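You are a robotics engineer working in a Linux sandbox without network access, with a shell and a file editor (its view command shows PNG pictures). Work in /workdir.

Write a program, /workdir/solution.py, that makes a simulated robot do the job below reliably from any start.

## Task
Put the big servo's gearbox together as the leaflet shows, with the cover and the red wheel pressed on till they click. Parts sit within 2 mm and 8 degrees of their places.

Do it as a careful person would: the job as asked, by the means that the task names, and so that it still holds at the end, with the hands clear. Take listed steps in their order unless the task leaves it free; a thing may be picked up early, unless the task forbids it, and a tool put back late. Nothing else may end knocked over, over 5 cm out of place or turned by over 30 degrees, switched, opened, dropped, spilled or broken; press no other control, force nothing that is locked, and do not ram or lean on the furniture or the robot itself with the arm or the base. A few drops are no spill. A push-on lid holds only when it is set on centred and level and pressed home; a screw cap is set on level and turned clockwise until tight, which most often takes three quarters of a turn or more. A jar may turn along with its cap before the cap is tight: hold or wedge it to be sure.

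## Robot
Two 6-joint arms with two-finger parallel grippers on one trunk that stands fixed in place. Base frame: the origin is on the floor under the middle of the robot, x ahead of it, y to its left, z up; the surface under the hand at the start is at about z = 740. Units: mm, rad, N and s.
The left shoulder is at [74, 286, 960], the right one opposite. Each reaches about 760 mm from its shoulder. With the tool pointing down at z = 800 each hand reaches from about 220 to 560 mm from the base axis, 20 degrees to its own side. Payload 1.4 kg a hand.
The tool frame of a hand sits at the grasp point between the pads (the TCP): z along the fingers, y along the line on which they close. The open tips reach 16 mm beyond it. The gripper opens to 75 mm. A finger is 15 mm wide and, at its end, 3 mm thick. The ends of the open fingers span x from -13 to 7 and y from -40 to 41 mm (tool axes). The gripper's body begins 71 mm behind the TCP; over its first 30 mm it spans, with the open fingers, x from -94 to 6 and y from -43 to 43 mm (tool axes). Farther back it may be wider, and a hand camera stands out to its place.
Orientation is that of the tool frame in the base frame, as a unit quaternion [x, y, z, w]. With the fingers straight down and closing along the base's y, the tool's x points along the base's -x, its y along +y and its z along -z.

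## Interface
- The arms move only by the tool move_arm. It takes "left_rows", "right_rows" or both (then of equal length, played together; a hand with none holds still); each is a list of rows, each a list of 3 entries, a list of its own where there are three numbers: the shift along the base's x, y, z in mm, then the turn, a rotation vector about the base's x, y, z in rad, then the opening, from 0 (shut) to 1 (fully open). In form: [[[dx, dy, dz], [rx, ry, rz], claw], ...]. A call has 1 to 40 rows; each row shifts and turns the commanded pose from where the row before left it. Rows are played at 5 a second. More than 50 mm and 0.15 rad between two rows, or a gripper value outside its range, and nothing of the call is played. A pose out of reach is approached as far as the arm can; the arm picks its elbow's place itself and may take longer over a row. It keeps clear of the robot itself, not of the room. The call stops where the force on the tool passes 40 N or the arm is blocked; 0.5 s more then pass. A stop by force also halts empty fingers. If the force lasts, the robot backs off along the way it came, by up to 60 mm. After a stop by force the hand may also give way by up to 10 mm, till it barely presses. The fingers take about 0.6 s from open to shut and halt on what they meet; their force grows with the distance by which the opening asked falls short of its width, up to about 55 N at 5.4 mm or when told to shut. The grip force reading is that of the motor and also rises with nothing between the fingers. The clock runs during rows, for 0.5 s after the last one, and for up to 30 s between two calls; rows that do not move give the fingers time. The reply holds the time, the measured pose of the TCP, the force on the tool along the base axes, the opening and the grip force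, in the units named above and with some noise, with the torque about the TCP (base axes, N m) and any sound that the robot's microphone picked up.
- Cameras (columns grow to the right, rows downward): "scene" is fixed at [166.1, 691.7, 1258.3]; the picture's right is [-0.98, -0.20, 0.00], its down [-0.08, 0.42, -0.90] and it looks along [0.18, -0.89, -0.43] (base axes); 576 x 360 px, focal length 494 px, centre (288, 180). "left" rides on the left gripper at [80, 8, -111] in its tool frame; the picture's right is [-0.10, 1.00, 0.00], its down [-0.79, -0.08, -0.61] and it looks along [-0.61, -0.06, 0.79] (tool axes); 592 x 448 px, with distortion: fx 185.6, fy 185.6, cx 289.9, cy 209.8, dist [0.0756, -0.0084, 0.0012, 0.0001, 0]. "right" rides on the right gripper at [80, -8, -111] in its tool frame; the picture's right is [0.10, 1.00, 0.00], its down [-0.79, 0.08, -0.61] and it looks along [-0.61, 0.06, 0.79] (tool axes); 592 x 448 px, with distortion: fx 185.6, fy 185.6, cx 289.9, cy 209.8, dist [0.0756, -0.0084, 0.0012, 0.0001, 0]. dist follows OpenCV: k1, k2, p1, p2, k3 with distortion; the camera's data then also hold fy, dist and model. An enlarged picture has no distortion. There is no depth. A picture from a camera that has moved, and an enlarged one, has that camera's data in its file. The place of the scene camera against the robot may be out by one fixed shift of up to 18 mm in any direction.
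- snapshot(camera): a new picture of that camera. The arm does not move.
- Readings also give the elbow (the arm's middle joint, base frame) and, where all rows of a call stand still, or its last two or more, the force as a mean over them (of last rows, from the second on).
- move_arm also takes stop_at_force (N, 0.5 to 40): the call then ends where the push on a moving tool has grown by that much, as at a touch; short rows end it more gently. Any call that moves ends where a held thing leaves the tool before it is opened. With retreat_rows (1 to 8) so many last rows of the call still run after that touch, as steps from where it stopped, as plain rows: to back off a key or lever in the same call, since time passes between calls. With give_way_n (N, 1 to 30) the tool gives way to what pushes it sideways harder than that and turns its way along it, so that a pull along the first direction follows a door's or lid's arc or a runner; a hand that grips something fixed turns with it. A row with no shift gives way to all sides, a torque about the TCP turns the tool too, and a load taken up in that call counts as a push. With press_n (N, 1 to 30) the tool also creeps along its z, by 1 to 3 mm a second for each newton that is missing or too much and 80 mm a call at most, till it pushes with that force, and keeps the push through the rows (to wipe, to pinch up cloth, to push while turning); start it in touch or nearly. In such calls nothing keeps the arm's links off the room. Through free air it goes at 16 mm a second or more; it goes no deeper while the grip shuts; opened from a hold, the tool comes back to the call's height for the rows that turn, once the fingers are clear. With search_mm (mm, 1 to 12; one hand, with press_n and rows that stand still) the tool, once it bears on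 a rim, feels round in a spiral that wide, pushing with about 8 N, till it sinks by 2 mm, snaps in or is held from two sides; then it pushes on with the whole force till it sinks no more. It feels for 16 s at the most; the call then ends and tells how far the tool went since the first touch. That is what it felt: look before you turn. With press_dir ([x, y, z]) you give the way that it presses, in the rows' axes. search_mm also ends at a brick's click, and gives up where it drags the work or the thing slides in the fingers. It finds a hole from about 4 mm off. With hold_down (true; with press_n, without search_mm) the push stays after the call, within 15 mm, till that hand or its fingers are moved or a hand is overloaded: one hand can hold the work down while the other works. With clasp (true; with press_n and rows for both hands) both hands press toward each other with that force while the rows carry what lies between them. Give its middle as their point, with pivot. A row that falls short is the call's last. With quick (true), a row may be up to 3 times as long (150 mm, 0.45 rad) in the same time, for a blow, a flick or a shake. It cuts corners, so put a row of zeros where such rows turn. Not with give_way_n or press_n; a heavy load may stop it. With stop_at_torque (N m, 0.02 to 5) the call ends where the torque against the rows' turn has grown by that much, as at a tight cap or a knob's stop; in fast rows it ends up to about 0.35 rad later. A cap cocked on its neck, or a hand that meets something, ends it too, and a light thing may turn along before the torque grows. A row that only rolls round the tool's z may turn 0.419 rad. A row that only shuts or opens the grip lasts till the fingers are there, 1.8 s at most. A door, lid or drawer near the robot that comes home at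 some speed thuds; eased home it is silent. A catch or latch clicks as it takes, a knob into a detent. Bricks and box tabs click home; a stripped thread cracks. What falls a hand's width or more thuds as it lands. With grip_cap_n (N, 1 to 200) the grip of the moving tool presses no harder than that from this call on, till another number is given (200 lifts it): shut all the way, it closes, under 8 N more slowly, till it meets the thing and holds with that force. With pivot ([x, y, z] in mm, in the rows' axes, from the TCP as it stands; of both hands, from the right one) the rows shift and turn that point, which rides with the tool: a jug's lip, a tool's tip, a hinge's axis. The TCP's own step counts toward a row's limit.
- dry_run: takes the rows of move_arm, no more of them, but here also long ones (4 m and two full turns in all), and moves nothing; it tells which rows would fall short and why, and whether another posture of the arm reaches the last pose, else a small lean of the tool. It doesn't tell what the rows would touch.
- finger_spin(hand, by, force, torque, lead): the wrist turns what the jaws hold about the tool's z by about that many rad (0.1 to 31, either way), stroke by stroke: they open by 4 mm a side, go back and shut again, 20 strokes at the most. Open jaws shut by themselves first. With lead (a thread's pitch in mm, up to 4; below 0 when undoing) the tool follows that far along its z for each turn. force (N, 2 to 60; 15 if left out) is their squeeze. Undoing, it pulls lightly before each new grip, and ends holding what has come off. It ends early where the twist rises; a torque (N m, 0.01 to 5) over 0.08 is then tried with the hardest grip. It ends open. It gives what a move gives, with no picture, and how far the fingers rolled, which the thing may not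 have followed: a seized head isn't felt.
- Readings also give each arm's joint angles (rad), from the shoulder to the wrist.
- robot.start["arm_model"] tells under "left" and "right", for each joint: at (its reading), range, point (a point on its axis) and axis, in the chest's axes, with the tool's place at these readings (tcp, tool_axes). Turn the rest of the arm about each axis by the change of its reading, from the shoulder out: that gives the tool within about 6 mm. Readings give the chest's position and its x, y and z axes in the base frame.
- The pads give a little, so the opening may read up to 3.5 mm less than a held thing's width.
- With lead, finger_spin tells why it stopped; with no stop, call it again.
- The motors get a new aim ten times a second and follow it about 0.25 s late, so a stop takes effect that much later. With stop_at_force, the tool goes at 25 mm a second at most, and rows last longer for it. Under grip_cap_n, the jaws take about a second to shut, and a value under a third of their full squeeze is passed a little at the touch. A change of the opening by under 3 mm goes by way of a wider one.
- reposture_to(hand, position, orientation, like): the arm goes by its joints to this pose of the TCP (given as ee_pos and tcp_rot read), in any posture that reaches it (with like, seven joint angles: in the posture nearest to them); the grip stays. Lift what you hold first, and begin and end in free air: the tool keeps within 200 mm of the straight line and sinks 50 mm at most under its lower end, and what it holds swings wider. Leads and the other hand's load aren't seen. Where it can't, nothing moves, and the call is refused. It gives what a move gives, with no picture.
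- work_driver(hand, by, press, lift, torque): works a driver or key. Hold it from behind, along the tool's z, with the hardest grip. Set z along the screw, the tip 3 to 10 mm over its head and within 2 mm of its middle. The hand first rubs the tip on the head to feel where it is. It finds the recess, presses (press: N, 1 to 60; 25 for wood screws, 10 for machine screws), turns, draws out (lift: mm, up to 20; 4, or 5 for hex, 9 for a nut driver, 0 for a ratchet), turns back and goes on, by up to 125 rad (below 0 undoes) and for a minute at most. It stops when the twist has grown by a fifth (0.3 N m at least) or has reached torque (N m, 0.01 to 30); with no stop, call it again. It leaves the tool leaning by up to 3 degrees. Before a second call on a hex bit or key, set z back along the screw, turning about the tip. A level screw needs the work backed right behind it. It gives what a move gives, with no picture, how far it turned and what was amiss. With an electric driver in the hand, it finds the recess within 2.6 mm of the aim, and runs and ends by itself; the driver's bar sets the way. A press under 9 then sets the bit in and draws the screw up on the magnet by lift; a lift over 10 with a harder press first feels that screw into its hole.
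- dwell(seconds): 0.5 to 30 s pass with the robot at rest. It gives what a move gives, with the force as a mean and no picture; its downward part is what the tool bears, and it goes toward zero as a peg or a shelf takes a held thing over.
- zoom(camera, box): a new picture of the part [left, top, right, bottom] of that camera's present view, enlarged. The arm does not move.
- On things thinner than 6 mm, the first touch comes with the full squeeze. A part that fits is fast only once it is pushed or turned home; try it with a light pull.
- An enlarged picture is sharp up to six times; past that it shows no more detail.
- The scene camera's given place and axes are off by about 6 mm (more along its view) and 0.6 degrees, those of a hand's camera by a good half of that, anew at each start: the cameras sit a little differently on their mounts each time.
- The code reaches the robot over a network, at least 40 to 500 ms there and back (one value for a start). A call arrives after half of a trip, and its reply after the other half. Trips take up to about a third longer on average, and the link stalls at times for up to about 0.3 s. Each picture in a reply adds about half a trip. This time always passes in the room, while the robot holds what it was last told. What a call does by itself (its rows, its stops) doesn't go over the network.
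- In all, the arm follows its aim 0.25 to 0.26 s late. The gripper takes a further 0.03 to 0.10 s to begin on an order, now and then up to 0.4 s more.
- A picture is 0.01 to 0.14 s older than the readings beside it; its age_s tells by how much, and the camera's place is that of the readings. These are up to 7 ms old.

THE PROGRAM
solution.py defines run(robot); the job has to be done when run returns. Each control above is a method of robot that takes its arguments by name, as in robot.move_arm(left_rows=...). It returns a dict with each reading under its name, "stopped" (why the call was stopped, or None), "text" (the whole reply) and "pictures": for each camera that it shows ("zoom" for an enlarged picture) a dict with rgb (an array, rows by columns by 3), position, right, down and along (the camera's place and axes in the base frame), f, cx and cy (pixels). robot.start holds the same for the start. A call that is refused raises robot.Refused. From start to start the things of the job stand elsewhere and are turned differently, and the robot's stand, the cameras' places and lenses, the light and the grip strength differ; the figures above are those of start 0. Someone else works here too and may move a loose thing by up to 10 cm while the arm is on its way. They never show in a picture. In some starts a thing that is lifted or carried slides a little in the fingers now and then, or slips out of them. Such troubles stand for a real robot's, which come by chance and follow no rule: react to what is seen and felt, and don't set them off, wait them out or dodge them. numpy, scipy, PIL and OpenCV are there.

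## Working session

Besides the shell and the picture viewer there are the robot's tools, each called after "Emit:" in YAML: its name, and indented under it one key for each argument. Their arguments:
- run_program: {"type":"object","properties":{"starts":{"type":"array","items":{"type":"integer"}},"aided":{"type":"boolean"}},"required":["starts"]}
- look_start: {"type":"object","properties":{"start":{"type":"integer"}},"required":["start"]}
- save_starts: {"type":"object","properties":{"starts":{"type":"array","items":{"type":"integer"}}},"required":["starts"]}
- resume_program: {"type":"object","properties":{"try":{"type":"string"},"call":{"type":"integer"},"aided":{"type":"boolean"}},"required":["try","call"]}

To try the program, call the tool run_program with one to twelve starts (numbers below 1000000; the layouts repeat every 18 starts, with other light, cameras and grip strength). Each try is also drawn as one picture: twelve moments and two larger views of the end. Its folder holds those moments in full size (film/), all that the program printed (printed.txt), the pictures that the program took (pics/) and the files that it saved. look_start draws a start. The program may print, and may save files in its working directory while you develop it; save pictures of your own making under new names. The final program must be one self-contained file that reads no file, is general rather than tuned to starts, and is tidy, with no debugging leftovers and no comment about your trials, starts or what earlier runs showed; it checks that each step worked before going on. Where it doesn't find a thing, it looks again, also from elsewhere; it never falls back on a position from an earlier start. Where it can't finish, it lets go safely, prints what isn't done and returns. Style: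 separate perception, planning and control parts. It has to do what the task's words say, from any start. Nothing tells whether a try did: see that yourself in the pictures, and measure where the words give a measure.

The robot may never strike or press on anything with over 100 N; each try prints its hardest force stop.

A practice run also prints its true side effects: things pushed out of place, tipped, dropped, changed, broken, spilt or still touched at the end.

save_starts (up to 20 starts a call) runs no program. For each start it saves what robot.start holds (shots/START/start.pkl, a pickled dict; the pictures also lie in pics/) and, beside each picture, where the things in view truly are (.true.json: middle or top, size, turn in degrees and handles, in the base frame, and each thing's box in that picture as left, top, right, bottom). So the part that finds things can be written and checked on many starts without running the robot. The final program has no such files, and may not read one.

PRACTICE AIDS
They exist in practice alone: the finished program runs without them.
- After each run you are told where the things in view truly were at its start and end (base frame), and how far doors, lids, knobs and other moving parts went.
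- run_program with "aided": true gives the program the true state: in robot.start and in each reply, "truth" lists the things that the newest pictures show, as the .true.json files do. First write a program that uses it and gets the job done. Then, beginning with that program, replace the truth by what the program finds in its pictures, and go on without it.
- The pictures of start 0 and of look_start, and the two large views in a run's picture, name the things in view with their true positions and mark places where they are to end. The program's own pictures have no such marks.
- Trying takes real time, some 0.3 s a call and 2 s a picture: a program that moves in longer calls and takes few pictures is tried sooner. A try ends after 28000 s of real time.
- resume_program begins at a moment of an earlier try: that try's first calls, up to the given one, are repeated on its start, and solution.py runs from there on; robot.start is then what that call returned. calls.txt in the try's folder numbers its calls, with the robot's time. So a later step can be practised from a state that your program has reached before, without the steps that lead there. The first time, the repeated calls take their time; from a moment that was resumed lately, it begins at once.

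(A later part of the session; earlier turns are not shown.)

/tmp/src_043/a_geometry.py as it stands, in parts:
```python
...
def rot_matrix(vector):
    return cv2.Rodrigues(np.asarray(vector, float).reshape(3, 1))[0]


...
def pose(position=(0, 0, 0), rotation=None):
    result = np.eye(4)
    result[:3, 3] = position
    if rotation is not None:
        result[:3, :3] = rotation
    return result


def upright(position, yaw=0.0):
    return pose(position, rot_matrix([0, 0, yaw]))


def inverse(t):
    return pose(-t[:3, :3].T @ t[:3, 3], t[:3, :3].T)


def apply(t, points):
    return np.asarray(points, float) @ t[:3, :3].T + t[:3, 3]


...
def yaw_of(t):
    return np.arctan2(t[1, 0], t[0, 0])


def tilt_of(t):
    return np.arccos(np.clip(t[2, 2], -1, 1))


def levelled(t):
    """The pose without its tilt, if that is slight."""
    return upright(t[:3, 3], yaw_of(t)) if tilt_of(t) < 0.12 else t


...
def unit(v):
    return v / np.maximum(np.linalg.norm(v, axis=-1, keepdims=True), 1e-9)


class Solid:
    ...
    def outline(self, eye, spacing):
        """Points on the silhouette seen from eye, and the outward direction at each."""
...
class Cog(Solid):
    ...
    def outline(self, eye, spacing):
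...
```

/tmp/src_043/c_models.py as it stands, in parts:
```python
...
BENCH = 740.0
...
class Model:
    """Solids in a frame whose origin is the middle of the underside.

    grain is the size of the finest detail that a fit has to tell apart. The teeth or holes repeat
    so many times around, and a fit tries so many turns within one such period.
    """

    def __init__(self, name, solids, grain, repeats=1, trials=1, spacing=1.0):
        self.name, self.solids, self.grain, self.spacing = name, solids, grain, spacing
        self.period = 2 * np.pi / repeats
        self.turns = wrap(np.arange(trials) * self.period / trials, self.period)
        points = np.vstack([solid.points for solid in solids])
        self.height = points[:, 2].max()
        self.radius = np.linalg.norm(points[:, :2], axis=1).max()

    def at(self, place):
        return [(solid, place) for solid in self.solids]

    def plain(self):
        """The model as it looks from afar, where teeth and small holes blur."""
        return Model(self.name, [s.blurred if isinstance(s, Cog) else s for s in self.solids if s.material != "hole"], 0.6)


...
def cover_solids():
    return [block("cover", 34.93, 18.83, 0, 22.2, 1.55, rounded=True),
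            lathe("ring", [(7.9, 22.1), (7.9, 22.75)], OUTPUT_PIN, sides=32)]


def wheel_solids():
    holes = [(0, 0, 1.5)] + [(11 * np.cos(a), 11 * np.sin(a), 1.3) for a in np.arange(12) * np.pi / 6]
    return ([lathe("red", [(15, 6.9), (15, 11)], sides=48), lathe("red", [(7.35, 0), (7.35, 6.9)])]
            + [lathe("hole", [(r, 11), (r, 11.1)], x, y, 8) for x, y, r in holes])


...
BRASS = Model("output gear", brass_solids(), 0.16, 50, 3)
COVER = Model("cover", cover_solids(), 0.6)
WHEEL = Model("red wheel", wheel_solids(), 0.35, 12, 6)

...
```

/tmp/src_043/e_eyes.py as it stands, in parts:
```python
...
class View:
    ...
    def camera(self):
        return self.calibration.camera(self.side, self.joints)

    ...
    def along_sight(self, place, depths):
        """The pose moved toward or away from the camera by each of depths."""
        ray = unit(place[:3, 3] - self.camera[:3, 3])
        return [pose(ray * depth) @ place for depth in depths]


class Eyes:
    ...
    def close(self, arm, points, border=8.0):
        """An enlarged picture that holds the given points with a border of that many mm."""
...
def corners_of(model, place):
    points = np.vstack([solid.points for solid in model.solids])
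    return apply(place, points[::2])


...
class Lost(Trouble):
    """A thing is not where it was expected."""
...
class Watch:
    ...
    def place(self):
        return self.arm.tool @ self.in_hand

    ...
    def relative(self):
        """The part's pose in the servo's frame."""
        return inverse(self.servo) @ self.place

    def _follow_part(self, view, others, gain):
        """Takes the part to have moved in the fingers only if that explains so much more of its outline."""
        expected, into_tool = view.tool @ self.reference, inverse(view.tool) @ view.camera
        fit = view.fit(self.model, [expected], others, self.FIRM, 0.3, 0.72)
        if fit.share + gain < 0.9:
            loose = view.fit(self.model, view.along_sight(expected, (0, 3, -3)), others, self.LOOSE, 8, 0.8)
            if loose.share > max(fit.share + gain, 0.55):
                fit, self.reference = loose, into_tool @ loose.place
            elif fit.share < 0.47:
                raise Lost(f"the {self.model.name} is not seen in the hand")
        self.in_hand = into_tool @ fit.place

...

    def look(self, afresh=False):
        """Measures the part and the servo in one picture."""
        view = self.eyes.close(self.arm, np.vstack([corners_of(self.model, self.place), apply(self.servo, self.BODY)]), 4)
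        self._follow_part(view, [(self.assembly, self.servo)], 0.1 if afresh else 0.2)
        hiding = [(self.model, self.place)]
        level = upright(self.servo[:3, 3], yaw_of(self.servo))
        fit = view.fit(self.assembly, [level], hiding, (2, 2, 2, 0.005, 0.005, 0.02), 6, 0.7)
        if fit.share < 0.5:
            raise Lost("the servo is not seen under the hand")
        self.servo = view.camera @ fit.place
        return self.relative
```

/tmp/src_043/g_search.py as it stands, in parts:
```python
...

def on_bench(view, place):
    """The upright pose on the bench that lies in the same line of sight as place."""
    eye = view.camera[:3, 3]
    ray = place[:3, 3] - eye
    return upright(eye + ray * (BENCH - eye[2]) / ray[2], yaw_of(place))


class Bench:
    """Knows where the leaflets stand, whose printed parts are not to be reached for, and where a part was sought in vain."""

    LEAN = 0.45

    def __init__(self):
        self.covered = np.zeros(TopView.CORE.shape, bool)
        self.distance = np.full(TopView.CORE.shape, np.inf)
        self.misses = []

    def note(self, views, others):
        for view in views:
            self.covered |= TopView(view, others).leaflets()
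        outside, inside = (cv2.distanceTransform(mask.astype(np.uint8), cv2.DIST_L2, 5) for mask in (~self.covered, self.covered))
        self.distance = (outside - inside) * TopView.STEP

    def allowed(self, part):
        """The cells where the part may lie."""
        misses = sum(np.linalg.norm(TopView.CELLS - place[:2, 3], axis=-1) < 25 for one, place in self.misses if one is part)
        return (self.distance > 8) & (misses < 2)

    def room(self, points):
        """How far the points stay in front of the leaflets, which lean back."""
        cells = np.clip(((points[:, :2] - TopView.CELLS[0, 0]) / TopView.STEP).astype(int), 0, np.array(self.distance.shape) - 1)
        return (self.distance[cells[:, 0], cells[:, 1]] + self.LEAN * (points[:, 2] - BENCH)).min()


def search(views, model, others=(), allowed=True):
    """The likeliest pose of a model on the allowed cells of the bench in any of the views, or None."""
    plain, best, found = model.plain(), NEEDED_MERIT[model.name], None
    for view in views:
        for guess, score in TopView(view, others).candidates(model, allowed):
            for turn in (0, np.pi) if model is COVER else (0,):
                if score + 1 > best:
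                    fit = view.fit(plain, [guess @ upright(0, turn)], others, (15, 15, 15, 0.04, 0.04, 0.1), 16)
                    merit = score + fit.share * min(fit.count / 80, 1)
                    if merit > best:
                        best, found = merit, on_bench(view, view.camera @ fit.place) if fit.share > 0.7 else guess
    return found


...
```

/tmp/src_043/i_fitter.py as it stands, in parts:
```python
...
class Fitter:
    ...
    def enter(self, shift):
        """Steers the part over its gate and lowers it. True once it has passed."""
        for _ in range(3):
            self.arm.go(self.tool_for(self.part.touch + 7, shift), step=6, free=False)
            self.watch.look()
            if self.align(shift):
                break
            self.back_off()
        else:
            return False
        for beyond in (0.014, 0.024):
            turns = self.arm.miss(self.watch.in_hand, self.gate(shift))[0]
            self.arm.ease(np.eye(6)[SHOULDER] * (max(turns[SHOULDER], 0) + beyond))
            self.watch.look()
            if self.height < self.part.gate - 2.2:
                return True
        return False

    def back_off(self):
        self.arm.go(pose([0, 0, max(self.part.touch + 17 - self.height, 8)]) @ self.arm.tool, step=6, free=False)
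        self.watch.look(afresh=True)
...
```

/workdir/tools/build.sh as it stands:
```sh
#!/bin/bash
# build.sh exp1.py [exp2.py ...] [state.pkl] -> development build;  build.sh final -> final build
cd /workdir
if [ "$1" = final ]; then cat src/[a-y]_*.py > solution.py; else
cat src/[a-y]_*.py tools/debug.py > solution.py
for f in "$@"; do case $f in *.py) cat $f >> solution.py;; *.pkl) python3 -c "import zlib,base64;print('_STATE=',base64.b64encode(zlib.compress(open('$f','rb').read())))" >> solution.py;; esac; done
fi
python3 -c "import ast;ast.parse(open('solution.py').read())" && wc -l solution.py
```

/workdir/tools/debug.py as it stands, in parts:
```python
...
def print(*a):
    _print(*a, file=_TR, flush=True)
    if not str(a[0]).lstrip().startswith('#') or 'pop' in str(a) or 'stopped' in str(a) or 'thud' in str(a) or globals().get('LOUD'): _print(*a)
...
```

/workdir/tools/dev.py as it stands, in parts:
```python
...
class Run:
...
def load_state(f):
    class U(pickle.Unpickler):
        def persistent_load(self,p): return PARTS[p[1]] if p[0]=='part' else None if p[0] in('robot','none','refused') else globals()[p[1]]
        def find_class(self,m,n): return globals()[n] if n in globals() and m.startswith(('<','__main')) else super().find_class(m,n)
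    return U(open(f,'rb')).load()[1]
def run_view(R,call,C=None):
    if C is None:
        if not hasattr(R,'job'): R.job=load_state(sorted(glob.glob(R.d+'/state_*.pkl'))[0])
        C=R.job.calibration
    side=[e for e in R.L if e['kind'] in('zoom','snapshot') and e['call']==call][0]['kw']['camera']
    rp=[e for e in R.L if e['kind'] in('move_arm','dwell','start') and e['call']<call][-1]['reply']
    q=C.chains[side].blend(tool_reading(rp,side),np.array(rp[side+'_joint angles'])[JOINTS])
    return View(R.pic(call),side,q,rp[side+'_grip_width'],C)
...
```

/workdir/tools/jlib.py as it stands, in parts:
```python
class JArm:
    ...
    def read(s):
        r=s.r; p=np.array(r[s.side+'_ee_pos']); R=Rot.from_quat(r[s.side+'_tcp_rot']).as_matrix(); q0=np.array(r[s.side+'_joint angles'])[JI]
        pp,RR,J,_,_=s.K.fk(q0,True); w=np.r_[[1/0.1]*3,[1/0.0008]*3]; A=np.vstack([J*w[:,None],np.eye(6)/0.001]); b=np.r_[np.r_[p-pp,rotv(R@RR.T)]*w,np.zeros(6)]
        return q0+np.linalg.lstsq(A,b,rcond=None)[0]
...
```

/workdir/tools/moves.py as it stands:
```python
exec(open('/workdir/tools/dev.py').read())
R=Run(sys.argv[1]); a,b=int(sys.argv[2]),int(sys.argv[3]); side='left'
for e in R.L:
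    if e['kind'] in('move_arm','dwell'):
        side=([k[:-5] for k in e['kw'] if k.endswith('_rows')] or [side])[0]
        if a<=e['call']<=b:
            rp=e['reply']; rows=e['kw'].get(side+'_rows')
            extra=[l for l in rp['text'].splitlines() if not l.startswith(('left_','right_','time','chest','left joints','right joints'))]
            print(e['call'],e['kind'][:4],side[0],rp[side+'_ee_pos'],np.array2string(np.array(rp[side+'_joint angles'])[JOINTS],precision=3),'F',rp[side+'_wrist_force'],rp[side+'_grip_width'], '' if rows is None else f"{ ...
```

Emit:
resume_program:
  try: "044_start117"
  call: 48
  aided: true

```text
start 117: the program ran to its end; ended at 1029 s after 565 calls; force stops 0; side effects: none; picture: runs/046_start117/film.png
truly, at the start (base frame, mm): nylon gear middle [438.0, -53.0, 746.0], turned 140.0 degrees; output gear middle [398.0, 255.0, 753.0], turned 56.0 degrees; gear cover middle [276.0, -56.0, 751.0], turned 13.0 degrees; servo wheel middle [359.0, 139.0, 745.0], turned 8.0 degrees; new propeller middle [395.0, -250.0, 746.0], turned 0.0 degrees; spinner nut middle [330.0, -315.0, 755.0], turned -90.0 degrees; cracked propeller middle [265.0, -390.0, 746.0], turned -90.0 degrees; leaflet middle [702.0, 42.0, 873.0], turned -101.0 degrees
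truly, at the end (base frame, mm): nylon gear middle [428.0, -57.0, 746.0], turned 140.0 degrees; output gear middle [391.0, 248.0, 753.0], turned 61.0 degrees; gear cover middle [274.0, 14.0, 751.0], turned -5.0 degrees; servo wheel middle [354.0, 137.0, 745.0], turned 8.0 degrees; new propeller middle [395.0, -250.0, 746.0], turned 0.0 degrees; spinner nut middle [330.0, -315.0, 755.0], turned -90.0 degrees; cracked propeller middle [265.0, -390.0, 746.0], turned -90.0 degrees
rd: thud
DROP nylon gear [443. -46.] {'centre': [435.0, -54.0, 746.0], 'size': [25.0, 25.0, 12.0], 'yaw': 140.0, 'tilt': 0, 'foot_top_z': [740.0, 752.0]}
   #236 text: heard: thud
DROP nylon gear [438. -46.] {'centre': [436.0, -54.0, 746.0], 'size': [25.0, 25.0, 12.0], 'yaw': 140.0, 'tilt': 0, 'foot_top_z': [740.0, 752.0]}
   #275 text: heard: thud
DROP nylon gear [440. -45.] {'centre': [428.0, -57.0, 746.0], 'size': [25.0, 25.0, 12.0], 'yaw': 140.0, 'tilt': 0, 'foot_top_z': [740.0, 752.0]}
   #310 text: heard: thud
DROP nylon gear [432. -49.] {'centre': [429.0, -58.0, 746.0], 'size': [25.0, 25.0, 12.0], 'yaw': 140.0, 'tilt': 0, 'foot_top_z': [740.0, 752.0]}
   #340 text: heard: thud
DROP nylon gear [433. -50.] {'centre': [428.0, -57.0, 746.0], 'size': [25.0, 25.0, 12.0], 'yaw': 140.0, 'tilt': 0, 'foot_top_z': [740.0, 752.0]}
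   #366 text: heard: thud
DROP cover [280. -59.] {'centre': [283.0, -35.0, 751.0], 'size': [70.0, 38.0, 22.0], 'yaw': 31.0, 'tilt': 0, 'foot_top_z': [740.0, 762.0]}
   #397 text: heard: thud
DROP cover [288. -37.] {'centre': [284.0, -33.0, 751.0], 'size': [70.0, 38.0, 22.0], 'yaw': 31.0, 'tilt': 0, 'foot_top_z': [740.0, 762.0]}
   #422 text: heard: thud
DROP cover [289. -34.] {'centre': [250.0, -12.0, 751.0], 'size': [70.0, 38.0, 22.0], 'yaw': 2.0, 'tilt': 0, 'foot_top_z': [740.0, 762.0]}
   #452 text: heard: thud
DROP cover [254. -15.] {'centre': [272.0, 18.0, 751.0], 'size': [70.0, 38.0, 22.0], 'yaw': -5.0, 'tilt': 0, 'foot_top_z': [740.0, 762.0]}
   #476 text: heard: thud
DROP cover [276.  22.] {'centre': [274.0, 14.0, 751.0], 'size': [70.0, 38.0, 22.0], 'yaw': -5.0, 'tilt': 0, 'foot_top_z': [740.0, 762.0]}
   #501 text: heard: thud
DROP red wheel [362. 145.] {'centre': [360.0, 139.0, 745.0], 'size': [30.0, 30.0, 11.0], 'yaw': 8.0, 'tilt': 0, 'foot_top_z': [740.0, 751.0]}
   #527 text: heard: thud
DROP red wheel [363. 145.] {'centre': [358.0, 139.0, 745.0], 'size': [30.0, 30.0, 11.0], 'yaw': 9.0, 'tilt': 0, 'foot_top_z': [740.0, 751.0]}
   #554 text: heard: thud
DROP red wheel [359. 146.] {'centre': [355.0, 136.0, 745.0], 'size': [30.0, 30.0, 11.0], 'yaw': 9.0, 'tilt': 0, 'foot_top_z': [740.0, 751.0]}
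   #580 text: heard: thud
DROP red wheel [358. 142.] {'centre': [355.0, 135.0, 745.0], 'size': [30.0, 30.0, 11.0], 'yaw': 9.0, 'tilt': 0, 'foot_top_z': [740.0, 751.0]}
   #604 text: heard: thud
DROP red wheel [358. 141.] {'centre': [354.0, 137.0, 745.0], 'size': [30.0, 30.0, 11.0], 'yaw': 8.0, 'tilt': 0, 'foot_top_z': [740.0, 751.0]}
```

```bash
cd /workdir && echo "SEED=3; ORDER=[3,1,0,2]" > exp/p.py; tools/build.sh exp/drop1.py exp/p.py runs/044_start112/state_50.pkl
```

```text
1921 solution.py
```

Emit:
resume_program:
  try: "044_start112"
  call: 50
  aided: true

```text
start 112: the program ran to its end; ended at 970 s after 596 calls; force stops 0; side effects: none; picture: runs/047_start112/film.png
truly, at the start (base frame, mm): nylon gear middle [336.0, 87.0, 746.0], turned -97.0 degrees; output gear middle [251.0, -38.0, 753.0], turned 142.0 degrees; gear cover middle [392.0, -179.0, 751.0], turned 117.0 degrees; servo wheel middle [475.0, -69.0, 745.0], turned -54.0 degrees; new propeller middle [345.0, -350.0, 746.0], turned 0.0 degrees; spinner nut middle [280.0, -415.0, 755.0], turned -90.0 degrees; cracked propeller middle [215.0, -490.0, 746.0], turned -90.0 degrees; leaflet middle [660.0, 7.0, 873.0], turned -91.0 degrees
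truly, at the end (base frame, mm): nylon gear middle [332.0, 67.0, 746.0], turned -84.0 degrees; output gear middle [255.0, -40.0, 753.0], turned 135.0 degrees; gear cover middle [382.0, -173.0, 751.0], turned 113.0 degrees; servo wheel middle [471.0, -67.0, 745.0], turned -51.0 degrees; new propeller middle [345.0, -350.0, 746.0], turned 0.0 degrees; spinner nut middle [280.0, -415.0, 755.0], turned -90.0 degrees; cracked propeller middle [215.0, -490.0, 746.0], turned -90.0 degrees; leaflet middle [660.0, 7.0, 873.0], turned -91.0 degrees
1.0, -67.0, 745.0], 'size': [30.0, 30.0, 11.0], 'yaw': -51.0, 'tilt': 0, 'foot_top_z': [740.0, 751.0]}
DROP output gear [259. -49.] {'centre': [254.0, -37.0, 753.0], 'size': [27.0, 27.0, 27.0], 'yaw': 136.0, 'tilt': 0, 'foot_top_z': [740.0, 767.0]}
   #278 text: heard: thud
DROP output gear [261. -48.] {'centre': [253.0, -39.0, 753.0], 'size': [27.0, 27.0, 27.0], 'yaw': 136.0, 'tilt': 0, 'foot_top_z': [740.0, 767.0]}
   #302 text: heard: thud
DROP output gear [260. -49.] {'centre': [253.0, -38.0, 753.0], 'size': [27.0, 27.0, 27.0], 'yaw': 136.0, 'tilt': 0, 'foot_top_z': [740.0, 767.0]}
   #327 text: heard: thud
DROP output gear [260. -48.] {'centre': [255.0, -40.0, 753.0], 'size': [27.0, 27.0, 27.0], 'yaw': 136.0, 'tilt': 0, 'foot_top_z': [740.0, 767.0]}
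   #367 text: heard: thud
DROP output gear [262. -50.] {'centre': [255.0, -40.0, 753.0], 'size': [27.0, 27.0, 27.0], 'yaw': 135.0, 'tilt': 0, 'foot_top_z': [740.0, 767.0]}
   #391 text: heard: thud
DROP nylon gear [346.  79.] {'centre': [336.0, 86.0, 746.0], 'size': [25.0, 25.0, 12.0], 'yaw': -97.0, 'tilt': 0, 'foot_top_z': [740.0, 752.0]}
   #415 text: heard: thud
DROP nylon gear [346.  78.] {'centre': [331.0, 75.0, 746.0], 'size': [25.0, 25.0, 12.0], 'yaw': -97.0, 'tilt': 0, 'foot_top_z': [740.0, 752.0]}
   #440 text: heard: thud
DROP nylon gear [341.  67.] {'centre': [325.0, 75.0, 746.0], 'size': [25.0, 25.0, 12.0], 'yaw': -97.0, 'tilt': 0, 'foot_top_z': [740.0, 752.0]}
   #462 stopped: stopped in row 9 (left hand): the held thing left the tool; the commanded pose is now the measured one
trouble the nylon gear is not seen in the hand
trouble the nylon gear is not seen in the hand
   #524 text: heard: thud
DROP cover [ 392. -194.] {'centre': [389.0, -179.0, 751.0], 'size': [70.0, 38.0, 22.0], 'yaw': 117.0, 'tilt': 0, 'foot_top_z': [740.0, 762.0]}
   #550 text: heard: thud
DROP cover [ 389. -197.] {'centre': [388.0, -178.0, 751.0], 'size': [70.0, 38.0, 22.0], 'yaw': 116.0, 'tilt': 0, 'foot_top_z': [740.0, 762.0]}
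   #582 stopped: stopped in row 9 (right hand): the held thing left the tool; the commanded pose is now the measured one
trouble the cover is not seen in the hand
   #609 text: heard: thud
DROP cover [ 386. -196.] {'centre': [384.0, -177.0, 751.0], 'size': [70.0, 38.0, 22.0], 'yaw': 114.0, 'tilt': 0, 'foot_top_z': [740.0, 762.0]}
   #636 text: heard: thud
DROP cover [ 383. -194.] {'centre': [382.0, -173.0, 751.0], 'size': [70.0, 38.0, 22.0], 'yaw': 113.0, 'tilt': 0, 'foot_top_z': [740.0, 762.0]}
```

```bash
cd /workdir && grep -h -c "'tilt': 0" runs/046*/trace.txt runs/047*/trace.txt; grep -h "DROP" runs/046*/trace.txt runs/047*/trace.txt | grep -v "'tilt': 0"; awk '/#44[0-9]/,/#53[0-9]/' runs/047*/trace.txt | cut -c1-200 | head -40; python3 tools/moves.py 047 455 500 | cut -c1-230
```

```text
20
16
   #440 text: heard: thud
DROP nylon gear [341.  67.] {'centre': [325.0, 75.0, 746.0], 'size': [25.0, 25.0, 12.0], 'yaw': -97.0, 'tilt': 0, 'foot_top_z': [740.0, 752.0]}
#454  at [333.5  62.9 736.1] in tool [-5.1 -5.3 75.5] 0.62 1.00
#457  at [333.4  62.4 736. ] in tool [-2.2  0.9 35.6] 0.52 1.00
#460  at [334.2  63.3 736. ] in tool [-2.5  1.2 22.5] 1.00
   #462 stopped: stopped in row 9 (left hand): the held thing left the tool; the commanded pose is now the measured one
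trouble the nylon gear is not seen in the hand
#478  at [339.2  58.1 736.1] in tool [-2.7 -5.3 75.8] 0.67 1.00
#481  at [339.1  57.4 736.2] in tool [-0.3 -1.  35.7] 0.48 1.00
#484  at [339.1  57.4 736. ] in tool [ 0.7 -0.3 23.5] 0.98
#494  at [337.9  57.3 736.5] in tool [-1.4 -0.  22.2] 0.99
trouble the nylon gear is not seen in the hand
#507  at [ 388.1 -196.6  734.3] in tool [-3.8 -0.3 78.6] 1.00 1.00
#510  at [ 388.1 -198.7  734.6] in tool [-4.1  1.  36.3] 0.98 0.98
#513  at [ 387.9 -198.6  734.7] in tool [-3.4  0.9 23.3] 0.98
#519  at [ 387.4 -198.   735.6] in tool [-0.8  0.9 23.3] 0.97
#523 cover grip,go      F -2 held [  0.65   0.13 -23.72] [-1.3 -0.2] w 37.4 0.93 0.98
   #524 text: heard: thud
DROP cover [ 392. -194.] {'centre': [389.0, -179.0, 751.0], 'size': [70.0, 38.0, 22.0], 'yaw': 117.0, 'tilt': 0, 'foot_top_z': [740.0, 762.0]}
#538  at [ 385.6 -197.6  734.6] in tool [ 1.1 -1.7 78.5] 0.99 0.99
455 move l [325.6, 80.9, 776.4] [ 0.691  0.73   1.688  0.789  1.571 -0.009] F [0.1, 1.2, 0.1] 30.5 [ -3.8  -7.1 -40. ] 7
456 dwel l [325.6, 80.8, 776.2] [ 0.691  0.73   1.688  0.787  1.571 -0.009] F [0.7, 0.1, 1.4] 30.5 
458 move l [326.1, 81.5, 763.3] [ 0.689  0.757  1.696  0.749  1.573 -0.005] F [-0.1, -0.4, 1.8] 30.5 [  3.1   4.  -12.9] 6
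459 dwel l [325.9, 81.6, 763.1] [ 0.689  0.759  1.696  0.749  1.573 -0.005] F [-0.2, 0.3, 1.2] 30.5 
461 move l [326.1, 81.8, 763.8] [ 0.691  0.757  1.696  0.75   1.576 -0.005] F [0.6, 0.8, 0.4] 7.7 [ 5.4 -7.1 10.8] 6
462 move l [326.8, 83.3, 867.9] [ 0.686  0.571  1.552  1.082  1.576 -0.009] F [-0.3, 0.4, 1.0] 0.3 [  2.9  -2.  118.2] 9 stopped in row 9 (left hand): the held thing left the tool; the commanded pose is now the measured one
463 dwel l [326.8, 83.3, 867.8] [ 0.686  0.571  1.552  1.082  1.576 -0.009] F [0.3, 0.3, 0.6] 0.3 
466 move l [328.6, 82.3, 870.5] [ 0.684  0.571  1.539  1.091  1.576 -0.009] F [-1.4, 0.8, 0.1] 74.7 [-0.1  0.2  0.2] 3
467 move r [274.8, -395.6, 980.3] [-0.412 -0.003  1.822  1.29   1.571 -0.033] F [0.9, -0.6, 0.9] 74.6 [-1.  -1.5 -1.3] 3
468 move l [282.2, 184.6, 1011.3] [ 0.473 -0.073  1.756  1.3    1.679  0.466] F [0.5, -1.5, 0.0] 74.7 [-49.1 108.4 146.1] 10
469 dwel l [282.1, 184.7, 1011.3] [ 0.471 -0.073  1.756  1.3    1.679  0.468] F [0.4, -1.0, 0.4] 74.7 
470 move r [292.7, -157.5, 1009.6] [ 0.555 -0.065  1.756  1.211  1.698  0.469] F [-1.1, -1.9, -2.1] 74.6 [ 27.5 246.1  33.2] 13
471 dwel r [293.0, -157.4, 1009.7] [ 0.555 -0.065  1.756  1.21   1.698  0.471] F [-1.4, -1.0, -1.4] 74.6 
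474 move r [271.3, -394.5, 977.1] [-0.407 -0.014  1.847  1.279  1.583 -0.024] F [-2.0, 1.4, -1.6] 74.6 [ -26.5 -244.6  -31.9] 12
475 dwel r [271.3, -394.4, 977.2] [-0.407 -0.014  1.847  1.279  1.581 -0.026] F [-2.1, 1.6, -2.1] 74.6 
476 move l [335.6, 81.1, 816.9] [ 0.672  0.689  1.576  0.955  1.567 -0.017] F [0.4, -0.1, 0.4] 29.8 [  50.5 -106.3 -210. ] 15
477 dwel l [335.7, 81.0, 816.7] [ 0.672  0.689  1.576  0.953  1.567 -0.017] F [0.3, 0.0, 1.6] 29.8 
479 move l [334.5, 76.1, 776.8] [ 0.684  0.771  1.611  0.834  1.567 -0.016] F [0.1, 0.0, 0.4] 29.8 [ -3.   -5.  -39.7] 7
480 dwel l [334.5, 76.0, 776.7] [ 0.684  0.771  1.611  0.834  1.567 -0.016] F [0.3, 0.6, 0.9] 29.8 
482 move l [334.5, 75.1, 764.3] [ 0.684  0.794  1.625  0.792  1.567 -0.005] F [0.9, 0.6, 1.2] 29.8 [  0.5   0.3 -12.4] 6
483 dwel l [334.6, 75.0, 764.1] [ 0.684  0.794  1.625  0.791  1.567 -0.005] F [-0.3, 0.7, 1.2] 29.8 
485 move l [332.0, 76.9, 759.2] [ 0.684  0.813  1.62   0.798  1.566 -0.005] F [-1.9, 0.8, 0.1] 29.8 [ 9.7 -6.6 11.6] 2
486 move l [331.8, 78.4, 759.6] [ 0.682  0.813  1.62   0.803  1.566 -0.005] F [-0.2, 0.2, 1.0] 29.8 [-4.1  3.4 -5.8] 2
487 move l [329.5, 76.3, 759.9] [ 0.682  0.813  1.618  0.806  1.548 -0.005] F [-0.2, 1.5, 0.1] 29.8 [-0.8  0.7  0.4] 2
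488 move l [330.3, 76.5, 759.9] [ 0.682  0.812  1.618  0.805  1.55  -0.005] F [-1.4, 0.3, 0.1] 29.8 [-2.  -2.3 -0.1] 2
489 move l [331.5, 74.7, 761.4] [ 0.684  0.812  1.613  0.806  1.552 -0.005] F [-1.6, 2.0, -0.4] 29.8 [0.2 0.1 0.1] 2
490 move l [331.9, 74.8, 761.6] [ 0.684  0.81   1.611  0.806  1.555 -0.005] F [-1.4, 2.1, 0.4] 29.8 [0.5 0.  0.6] 2
491 move l [332.7, 75.3, 761.6] [ 0.686  0.81   1.611  0.806  1.56  -0.005] F [-1.2, 1.2, 1.1] 29.8 [0.4 0.3 0.1] 2
492 move l [332.1, 75.9, 761.9] [ 0.684  0.81   1.613  0.808  1.56  -0.005] F [-0.7, 0.8, -0.5] 29.8 [0.7 0.8 0. ] 2
493 move l [332.2, 75.7, 763.7] [ 0.686  0.805  1.613  0.812  1.56  -0.005] F [-0.4, 0.9, -0.1] 29.8 [-0.9  0.7  0.6] 2
495 move l [332.3, 75.8, 763.7] [ 0.684  0.806  1.611  0.812  1.56  -0.005] F [-0.7, 1.0, 0.1] 7.9 [ 0.7 -0.6  1.6] 6
496 move l [333.4, 75.7, 866.9] [ 0.682  0.639  1.452  1.143  1.56  -0.009] F [-0.6, -0.3, -1.6] 0.1 [  5.6  -4.4 118.7] 9
497 dwel l [333.3, 75.8, 867.1] [ 0.682  0.639  1.45   1.145  1.56  -0.009] F [-0.6, 1.0, -0.8] 0.1 
499 move l [333.6, 75.8, 867.1] [ 0.682  0.641  1.449  1.147  1.56  -0.009] F [-0.5, 1.2, -0.7] 75.2 [ -2.4   2.8 -12.5] 3
500 move l [334.9, 75.2, 874.1] [ 0.681  0.641  1.422  1.176  1.56  -0.009] F [-1.0, 0.1, -2.2] 75.2 [ 3.6 -2.7 16.5] 5
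```

```bash
cd /workdir && python3 - <<'EOF'
def sub(p, old, new):
    s=open(p).read(); assert s.count(old)==1,(p,old,s.count(old)); open(p,'w').write(s.replace(old,new))
# in-hand tracking
p='src/e_eyes.py'; s=open(p).read()
a=s.index('    def _follow_part'); b=s.index('    def look(self, afresh=False):')
s=s[:a]+'''    def _follow_part(self, view, others, afresh):
        """Keeps the part's place in the fingers, unless a free fit is clear or explains much more of its outline."""
        if not self.arm.loaded:
            raise Lost(f"the {self.model.name} has slipped out of the fingers")
        expected, into_tool = view.tool @ self.reference, inverse(view.tool) @ view.camera
        fit = view.fit(self.model, [expected], others, self.FIRM, 0.3, 0.72)
        if afresh or fit.share < 0.7:
            loose = view.fit(self.model, view.along_sight(expected, (0, 3, -3)), others, self.LOOSE, 8, 0.8)
            if loose.share > max(0.55, fit.share - 0.05, min(fit.share + 0.15, 0.8)):
                fit, self.reference = loose, into_tool @ loose.place
            elif fit.share < 0.47:
                raise Lost(f"the {self.model.name} is not seen in the hand")
        self.in_hand = into_tool @ fit.place

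    def look_at_part(self):
        self._follow_part(self.eyes.close(self.arm, corners_of(self.model, self.place), 12), (), True)
        self.reference = self.in_hand

    def note_touch(self, height):
        """Corrects the part's distance from the camera, now that it is known to rest no higher than this."""
        sight = unit(self.place[:3, 3] - self.arm.camera[:3, 3])
        surplus = self.relative[2, 3] - height
        if 0.5 < surplus < 4:
            self.in_hand = self.reference = inverse(self.arm.tool) @ pose(sight * surplus / -sight[2]) @ self.place

'''+s[b:]
s=s.replace("0.1 if afresh else 0.2)","afresh)")
open(p,'w').write(s)
sub('src/i_fitter.py','''            if self.height < self.part.gate - 2.2:
                return True
        return False
''','''            if self.height < self.part.gate - 2.2:
                return True
        if self.part.round:
            self.watch.note_touch(self.part.touch - 0.3)
        return False
''')
# resting poses
sub('src/c_models.py','''    so many times around, and a fit tries so many turns within one such period.
    """

    def __init__(self, name, solids, grain, repeats=1, trials=1, spacing=1.0):
        self.name, self.solids, self.grain, self.spacing = name, solids, grain, spacing
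''','''    so many times around, and a fit tries so many turns within one such period. rests are the
    poses in which the thing may lie on a given footprint.
    """

    def __init__(self, name, solids, grain, repeats=1, trials=1, spacing=1.0, rests=(np.eye(4),)):
        self.name, self.solids, self.grain, self.spacing, self.rests = name, solids, grain, spacing, rests
''')
sub('src/c_models.py','''COVER = Model("cover", cover_solids(), 0.6)
''','''COVER = Model("cover", cover_solids(), 0.6, rests=cover_rests())
''')
sub('src/c_models.py','''def wheel_solids():
''','''def cover_rests():
    """Upright or on either long side, and either way round."""
    sides = [pose([0, 11.1 * way, 18.83], rot_matrix([way * np.pi / 2, 0, 0])) for way in (1, -1)]
    return [upright(0, turn) @ rest for rest in [np.eye(4)] + sides for turn in (0, np.pi)]


def wheel_solids():
''')
sub('src/a_geometry.py','''def levelled(t):
''','''def fallen(t):
    return tilt_of(t) > 1


def levelled(t):
''')
p='src/g_search.py'; s=open(p).read()
a=s.index('def on_bench'); b=s.index('class Bench:')
s=s[:a]+'''def on_bench(view, place):
    """The upright pose on the bench that lies in the same line of sight as place."""
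    eye = view.camera[:3, 3]
    ray = place[:3, 3] - eye
    return upright(eye + ray * (BENCH - eye[2]) / ray[2], yaw_of(place))


def footing(model, place):
    """The upright pose right under the middle of a model, however that lies."""
    return upright([*apply(place, [0, 0, model.height / 2])[:2], corners_of(model, place)[:, 2].min()], yaw_of(place))


'''+s[b:]
open(p,'w').write(s)
sub('src/g_search.py','''            for turn in (0, np.pi) if model is COVER else (0,):
                if score + 1 > best:
                    fit = view.fit(plain, [guess @ upright(0, turn)], others, (15, 15, 15, 0.04, 0.04, 0.1), 16)
                    merit = score + fit.share * min(fit.count / 80, 1)
                    if merit > best:
                        best, found = merit, on_bench(view, view.camera @ fit.place) if fit.share > 0.7 else guess
''','''            for rest in model.rests:
                likelihood = score - 0.15 * fallen(rest)
                if likelihood + 1 > best:
                    fit = view.fit(plain, [guess @ rest], others, (15, 15, 15, 0.04, 0.04, 0.1), 16)
                    merit = likelihood + fit.share * min(fit.count / 80, 1)
                    if merit > best:
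                        foot = on_bench(view, view.camera @ fit.place @ inverse(rest)) if fit.share > 0.7 else guess
                        best, found = merit, foot @ rest
''')
EOF
cat > tools/t_fallen.py <<'EOF'
exec(open('/workdir/tools/dev.py').read())
import time
for d in sys.argv[1:]:
  for dd in sorted(glob.glob(f'/workdir/runs/{d}*')):
    R=Run(dd.split('/')[-1]); 
    st=sorted(glob.glob(R.d+'/state_*.pkl'),key=lambda f:int(f.split('_')[-1][:-4])); R.job=load_state(st[0]); J=R.job
    out=[]
    for e in R.L:
        if e['kind']=='snapshot' or e['kind']=='zoom' and abs(e['kw']['box'][2]-e['kw']['box'][0]-2*0.27*592)<0.01:
            v=run_view(R,e['call']); t=time.time(); f=search([v],COVER,J.fixtures,J.bench.distance>8)
            out.append(f"{e['call']}{e['kind'][0]}:"+('-' if f is None else f"{'LIE' if fallen(f) else 'up'}({footing(COVER,f)[0,3]:.0f},{footing(COVER,f)[1,3]:.0f},{np.degrees(yaw_of(f)):.0f})"))
    print(R.d[-12:],' '.join(out),flush=True)
EOF
python3 tools/t_fallen.py 044_start121 & python3 tools/t_fallen.py 043 042; wait;  python3 tools/t_fallen.py 044_start11 044_start120 044_start122 046 047
```

```text
043_start104 6z:- 7z:up(264,-140,106)
043_start109 5z:up(337,-67,-94) 6z:up(337,-80,-94) 139z:up(338,-64,-93) 140z:up(336,-78,-94) 153s:up(283,-50,-105) 158z:up(285,-44,-105) 159z:up(286,-56,-106)
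/043_start36 6z:- 7z:up(248,-32,-153) 144z:- 145z:up(249,-34,-154)
/043_start41 5z:- 6z:up(236,-37,97) 57z:- 58z:up(234,-36,98) 182z:- 183z:up(236,-37,97)
/043_start50 5z:- 6z:up(265,-139,106)
/043_start54 5z:- 6z:up(247,-33,-153) 144z:- 145z:up(248,-34,-154)
042_start100 6z:up(528,4,61) 7z:up(527,-2,62) 158z:up(527,5,61) 159z:up(524,1,62)
042_start101 6z:- 7z:up(405,-277,-91) 104s:up(404,-278,-91)
042_start102 5z:up(533,12,107) 6z:up(531,2,107)
042_start103 5z:- 6z:up(321,-168,-104) 161z:- 162z:up(321,-170,-105)
042_start104 6z:- 7z:up(264,-140,107) 63s:-
042_start105 5z:- 6z:up(348,-214,-78)
042_start106 6z:- 7z:up(274,-34,-67)
042_start107 5z:up(431,157,-160) 6z:up(432,149,-160) 59s:-
042_start108 5z:- 6z:up(244,-32,-152) 141z:- 142z:up(246,-33,-153)
042_start109 5z:up(337,-66,-94) 6z:up(338,-80,-94) 272z:up(338,-64,-93) 273z:up(337,-77,-94)
042_start110 5z:up(283,-49,175) 6z:up(282,-58,175) 145s:up(217,-45,177) 150z:- 151z:-
042_start111 5z:up(281,-5,-177) 6z:up(282,-14,-177)
044_start121 5z:- 6z:up(321,-168,-104) 140z:- 141z:up(321,-170,-105) 177s:LIE(254,-69,-50) 184z:- 185z:LIE(259,-72,129) 194s:LIE(253,-67,130) 201s:LIE(255,-65,130) 206z:- 207z:LIE(258,-72,129) 212z:LIE(250,-67,-51) 213z:LIE(251,-70,-50) 218z:- 219z:LIE(258,-75,129) 225z:- 226z:- 231z:- 232z:LIE(257,-71,129) 237z:- 238z:LIE(258,-71,129) 247s:LIE(253,-70,130) 256s:LIE(252,-67,-50) 262z:- 263z:LIE(259,-72,129) 273s:LIE(253,-70,129) 278z:- 279z:LIE(257,-70,130) 284z:LIE(251,-67,-51) 285z:LIE(252,-70,130) 290z:- 291z:LIE(259,-74,129) 296z:- 297z:- 302z:- 303z:LIE(257,-70,130) 308z:- 309z:LIE(259,-71,129) 318s:LIE(256,-69,-50) 324z:- 325z:LIE(259,-72,-51) 330z:- 331z:LIE(258,-71,129) 340s:LIE(253,-70,130) 345z:- 346z:LIE(257,-70,130) 351z:LIE(250,-67,-51) 352z:LIE(252,-70,130) 358z:- 359z:LIE(259,-75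,-51) 364z:- 365z:- 370z:- 371z:LIE(257,-71,130) 376z:- 377z:LIE(257,-70,130) 386s:LIE(255,-70,-50) 391z:- 392z:LIE(259,-72,129) 397z:- 398z:LIE(257,-71,130) 407s:LIE(254,-65,130) 412z:- 413z:LIE(259,-72,129) 422s:LIE(254,-68,130)
044_start112 6z:- 7z:up(392,-194,-65)
044_start113 6z:- 7z:up(234,-35,98) 59z:- 60z:up(234,-35,98) 184z:- 185z:up(235,-36,97)
044_start114 5z:up(390,82,-144) 6z:up(390,76,-144) 321z:- 322z:-
044_start115 5z:up(378,47,110) 6z:up(380,39,110)
044_start116 6z:- 7z:up(359,-157,-141) 154z:- 155z:up(358,-155,-140)
044_start117 5z:- 6z:up(281,-59,-166) 135z:- 136z:up(279,-57,-166)
044_start118 6z:up(528,4,61) 7z:up(527,-3,62) 142z:up(527,5,61) 143z:up(525,0,62)
044_start119 5z:- 6z:up(405,-278,-91)
044_start120 5z:up(531,13,107) 6z:up(530,4,107)
044_start122 5z:- 6z:up(264,-140,106)Traceback (most recent call last):
  File "/workdir/tools/t_fallen.py", line 6, in <module>
    st=sorted(glob.glob(R.d+'/state_*.pkl'),key=lambda f:int(f.split('_')[-1][:-4])); R.job=load_state(st[0]); J=R.job
                                                                                                       ~~^^^
IndexError: list index out of range
```

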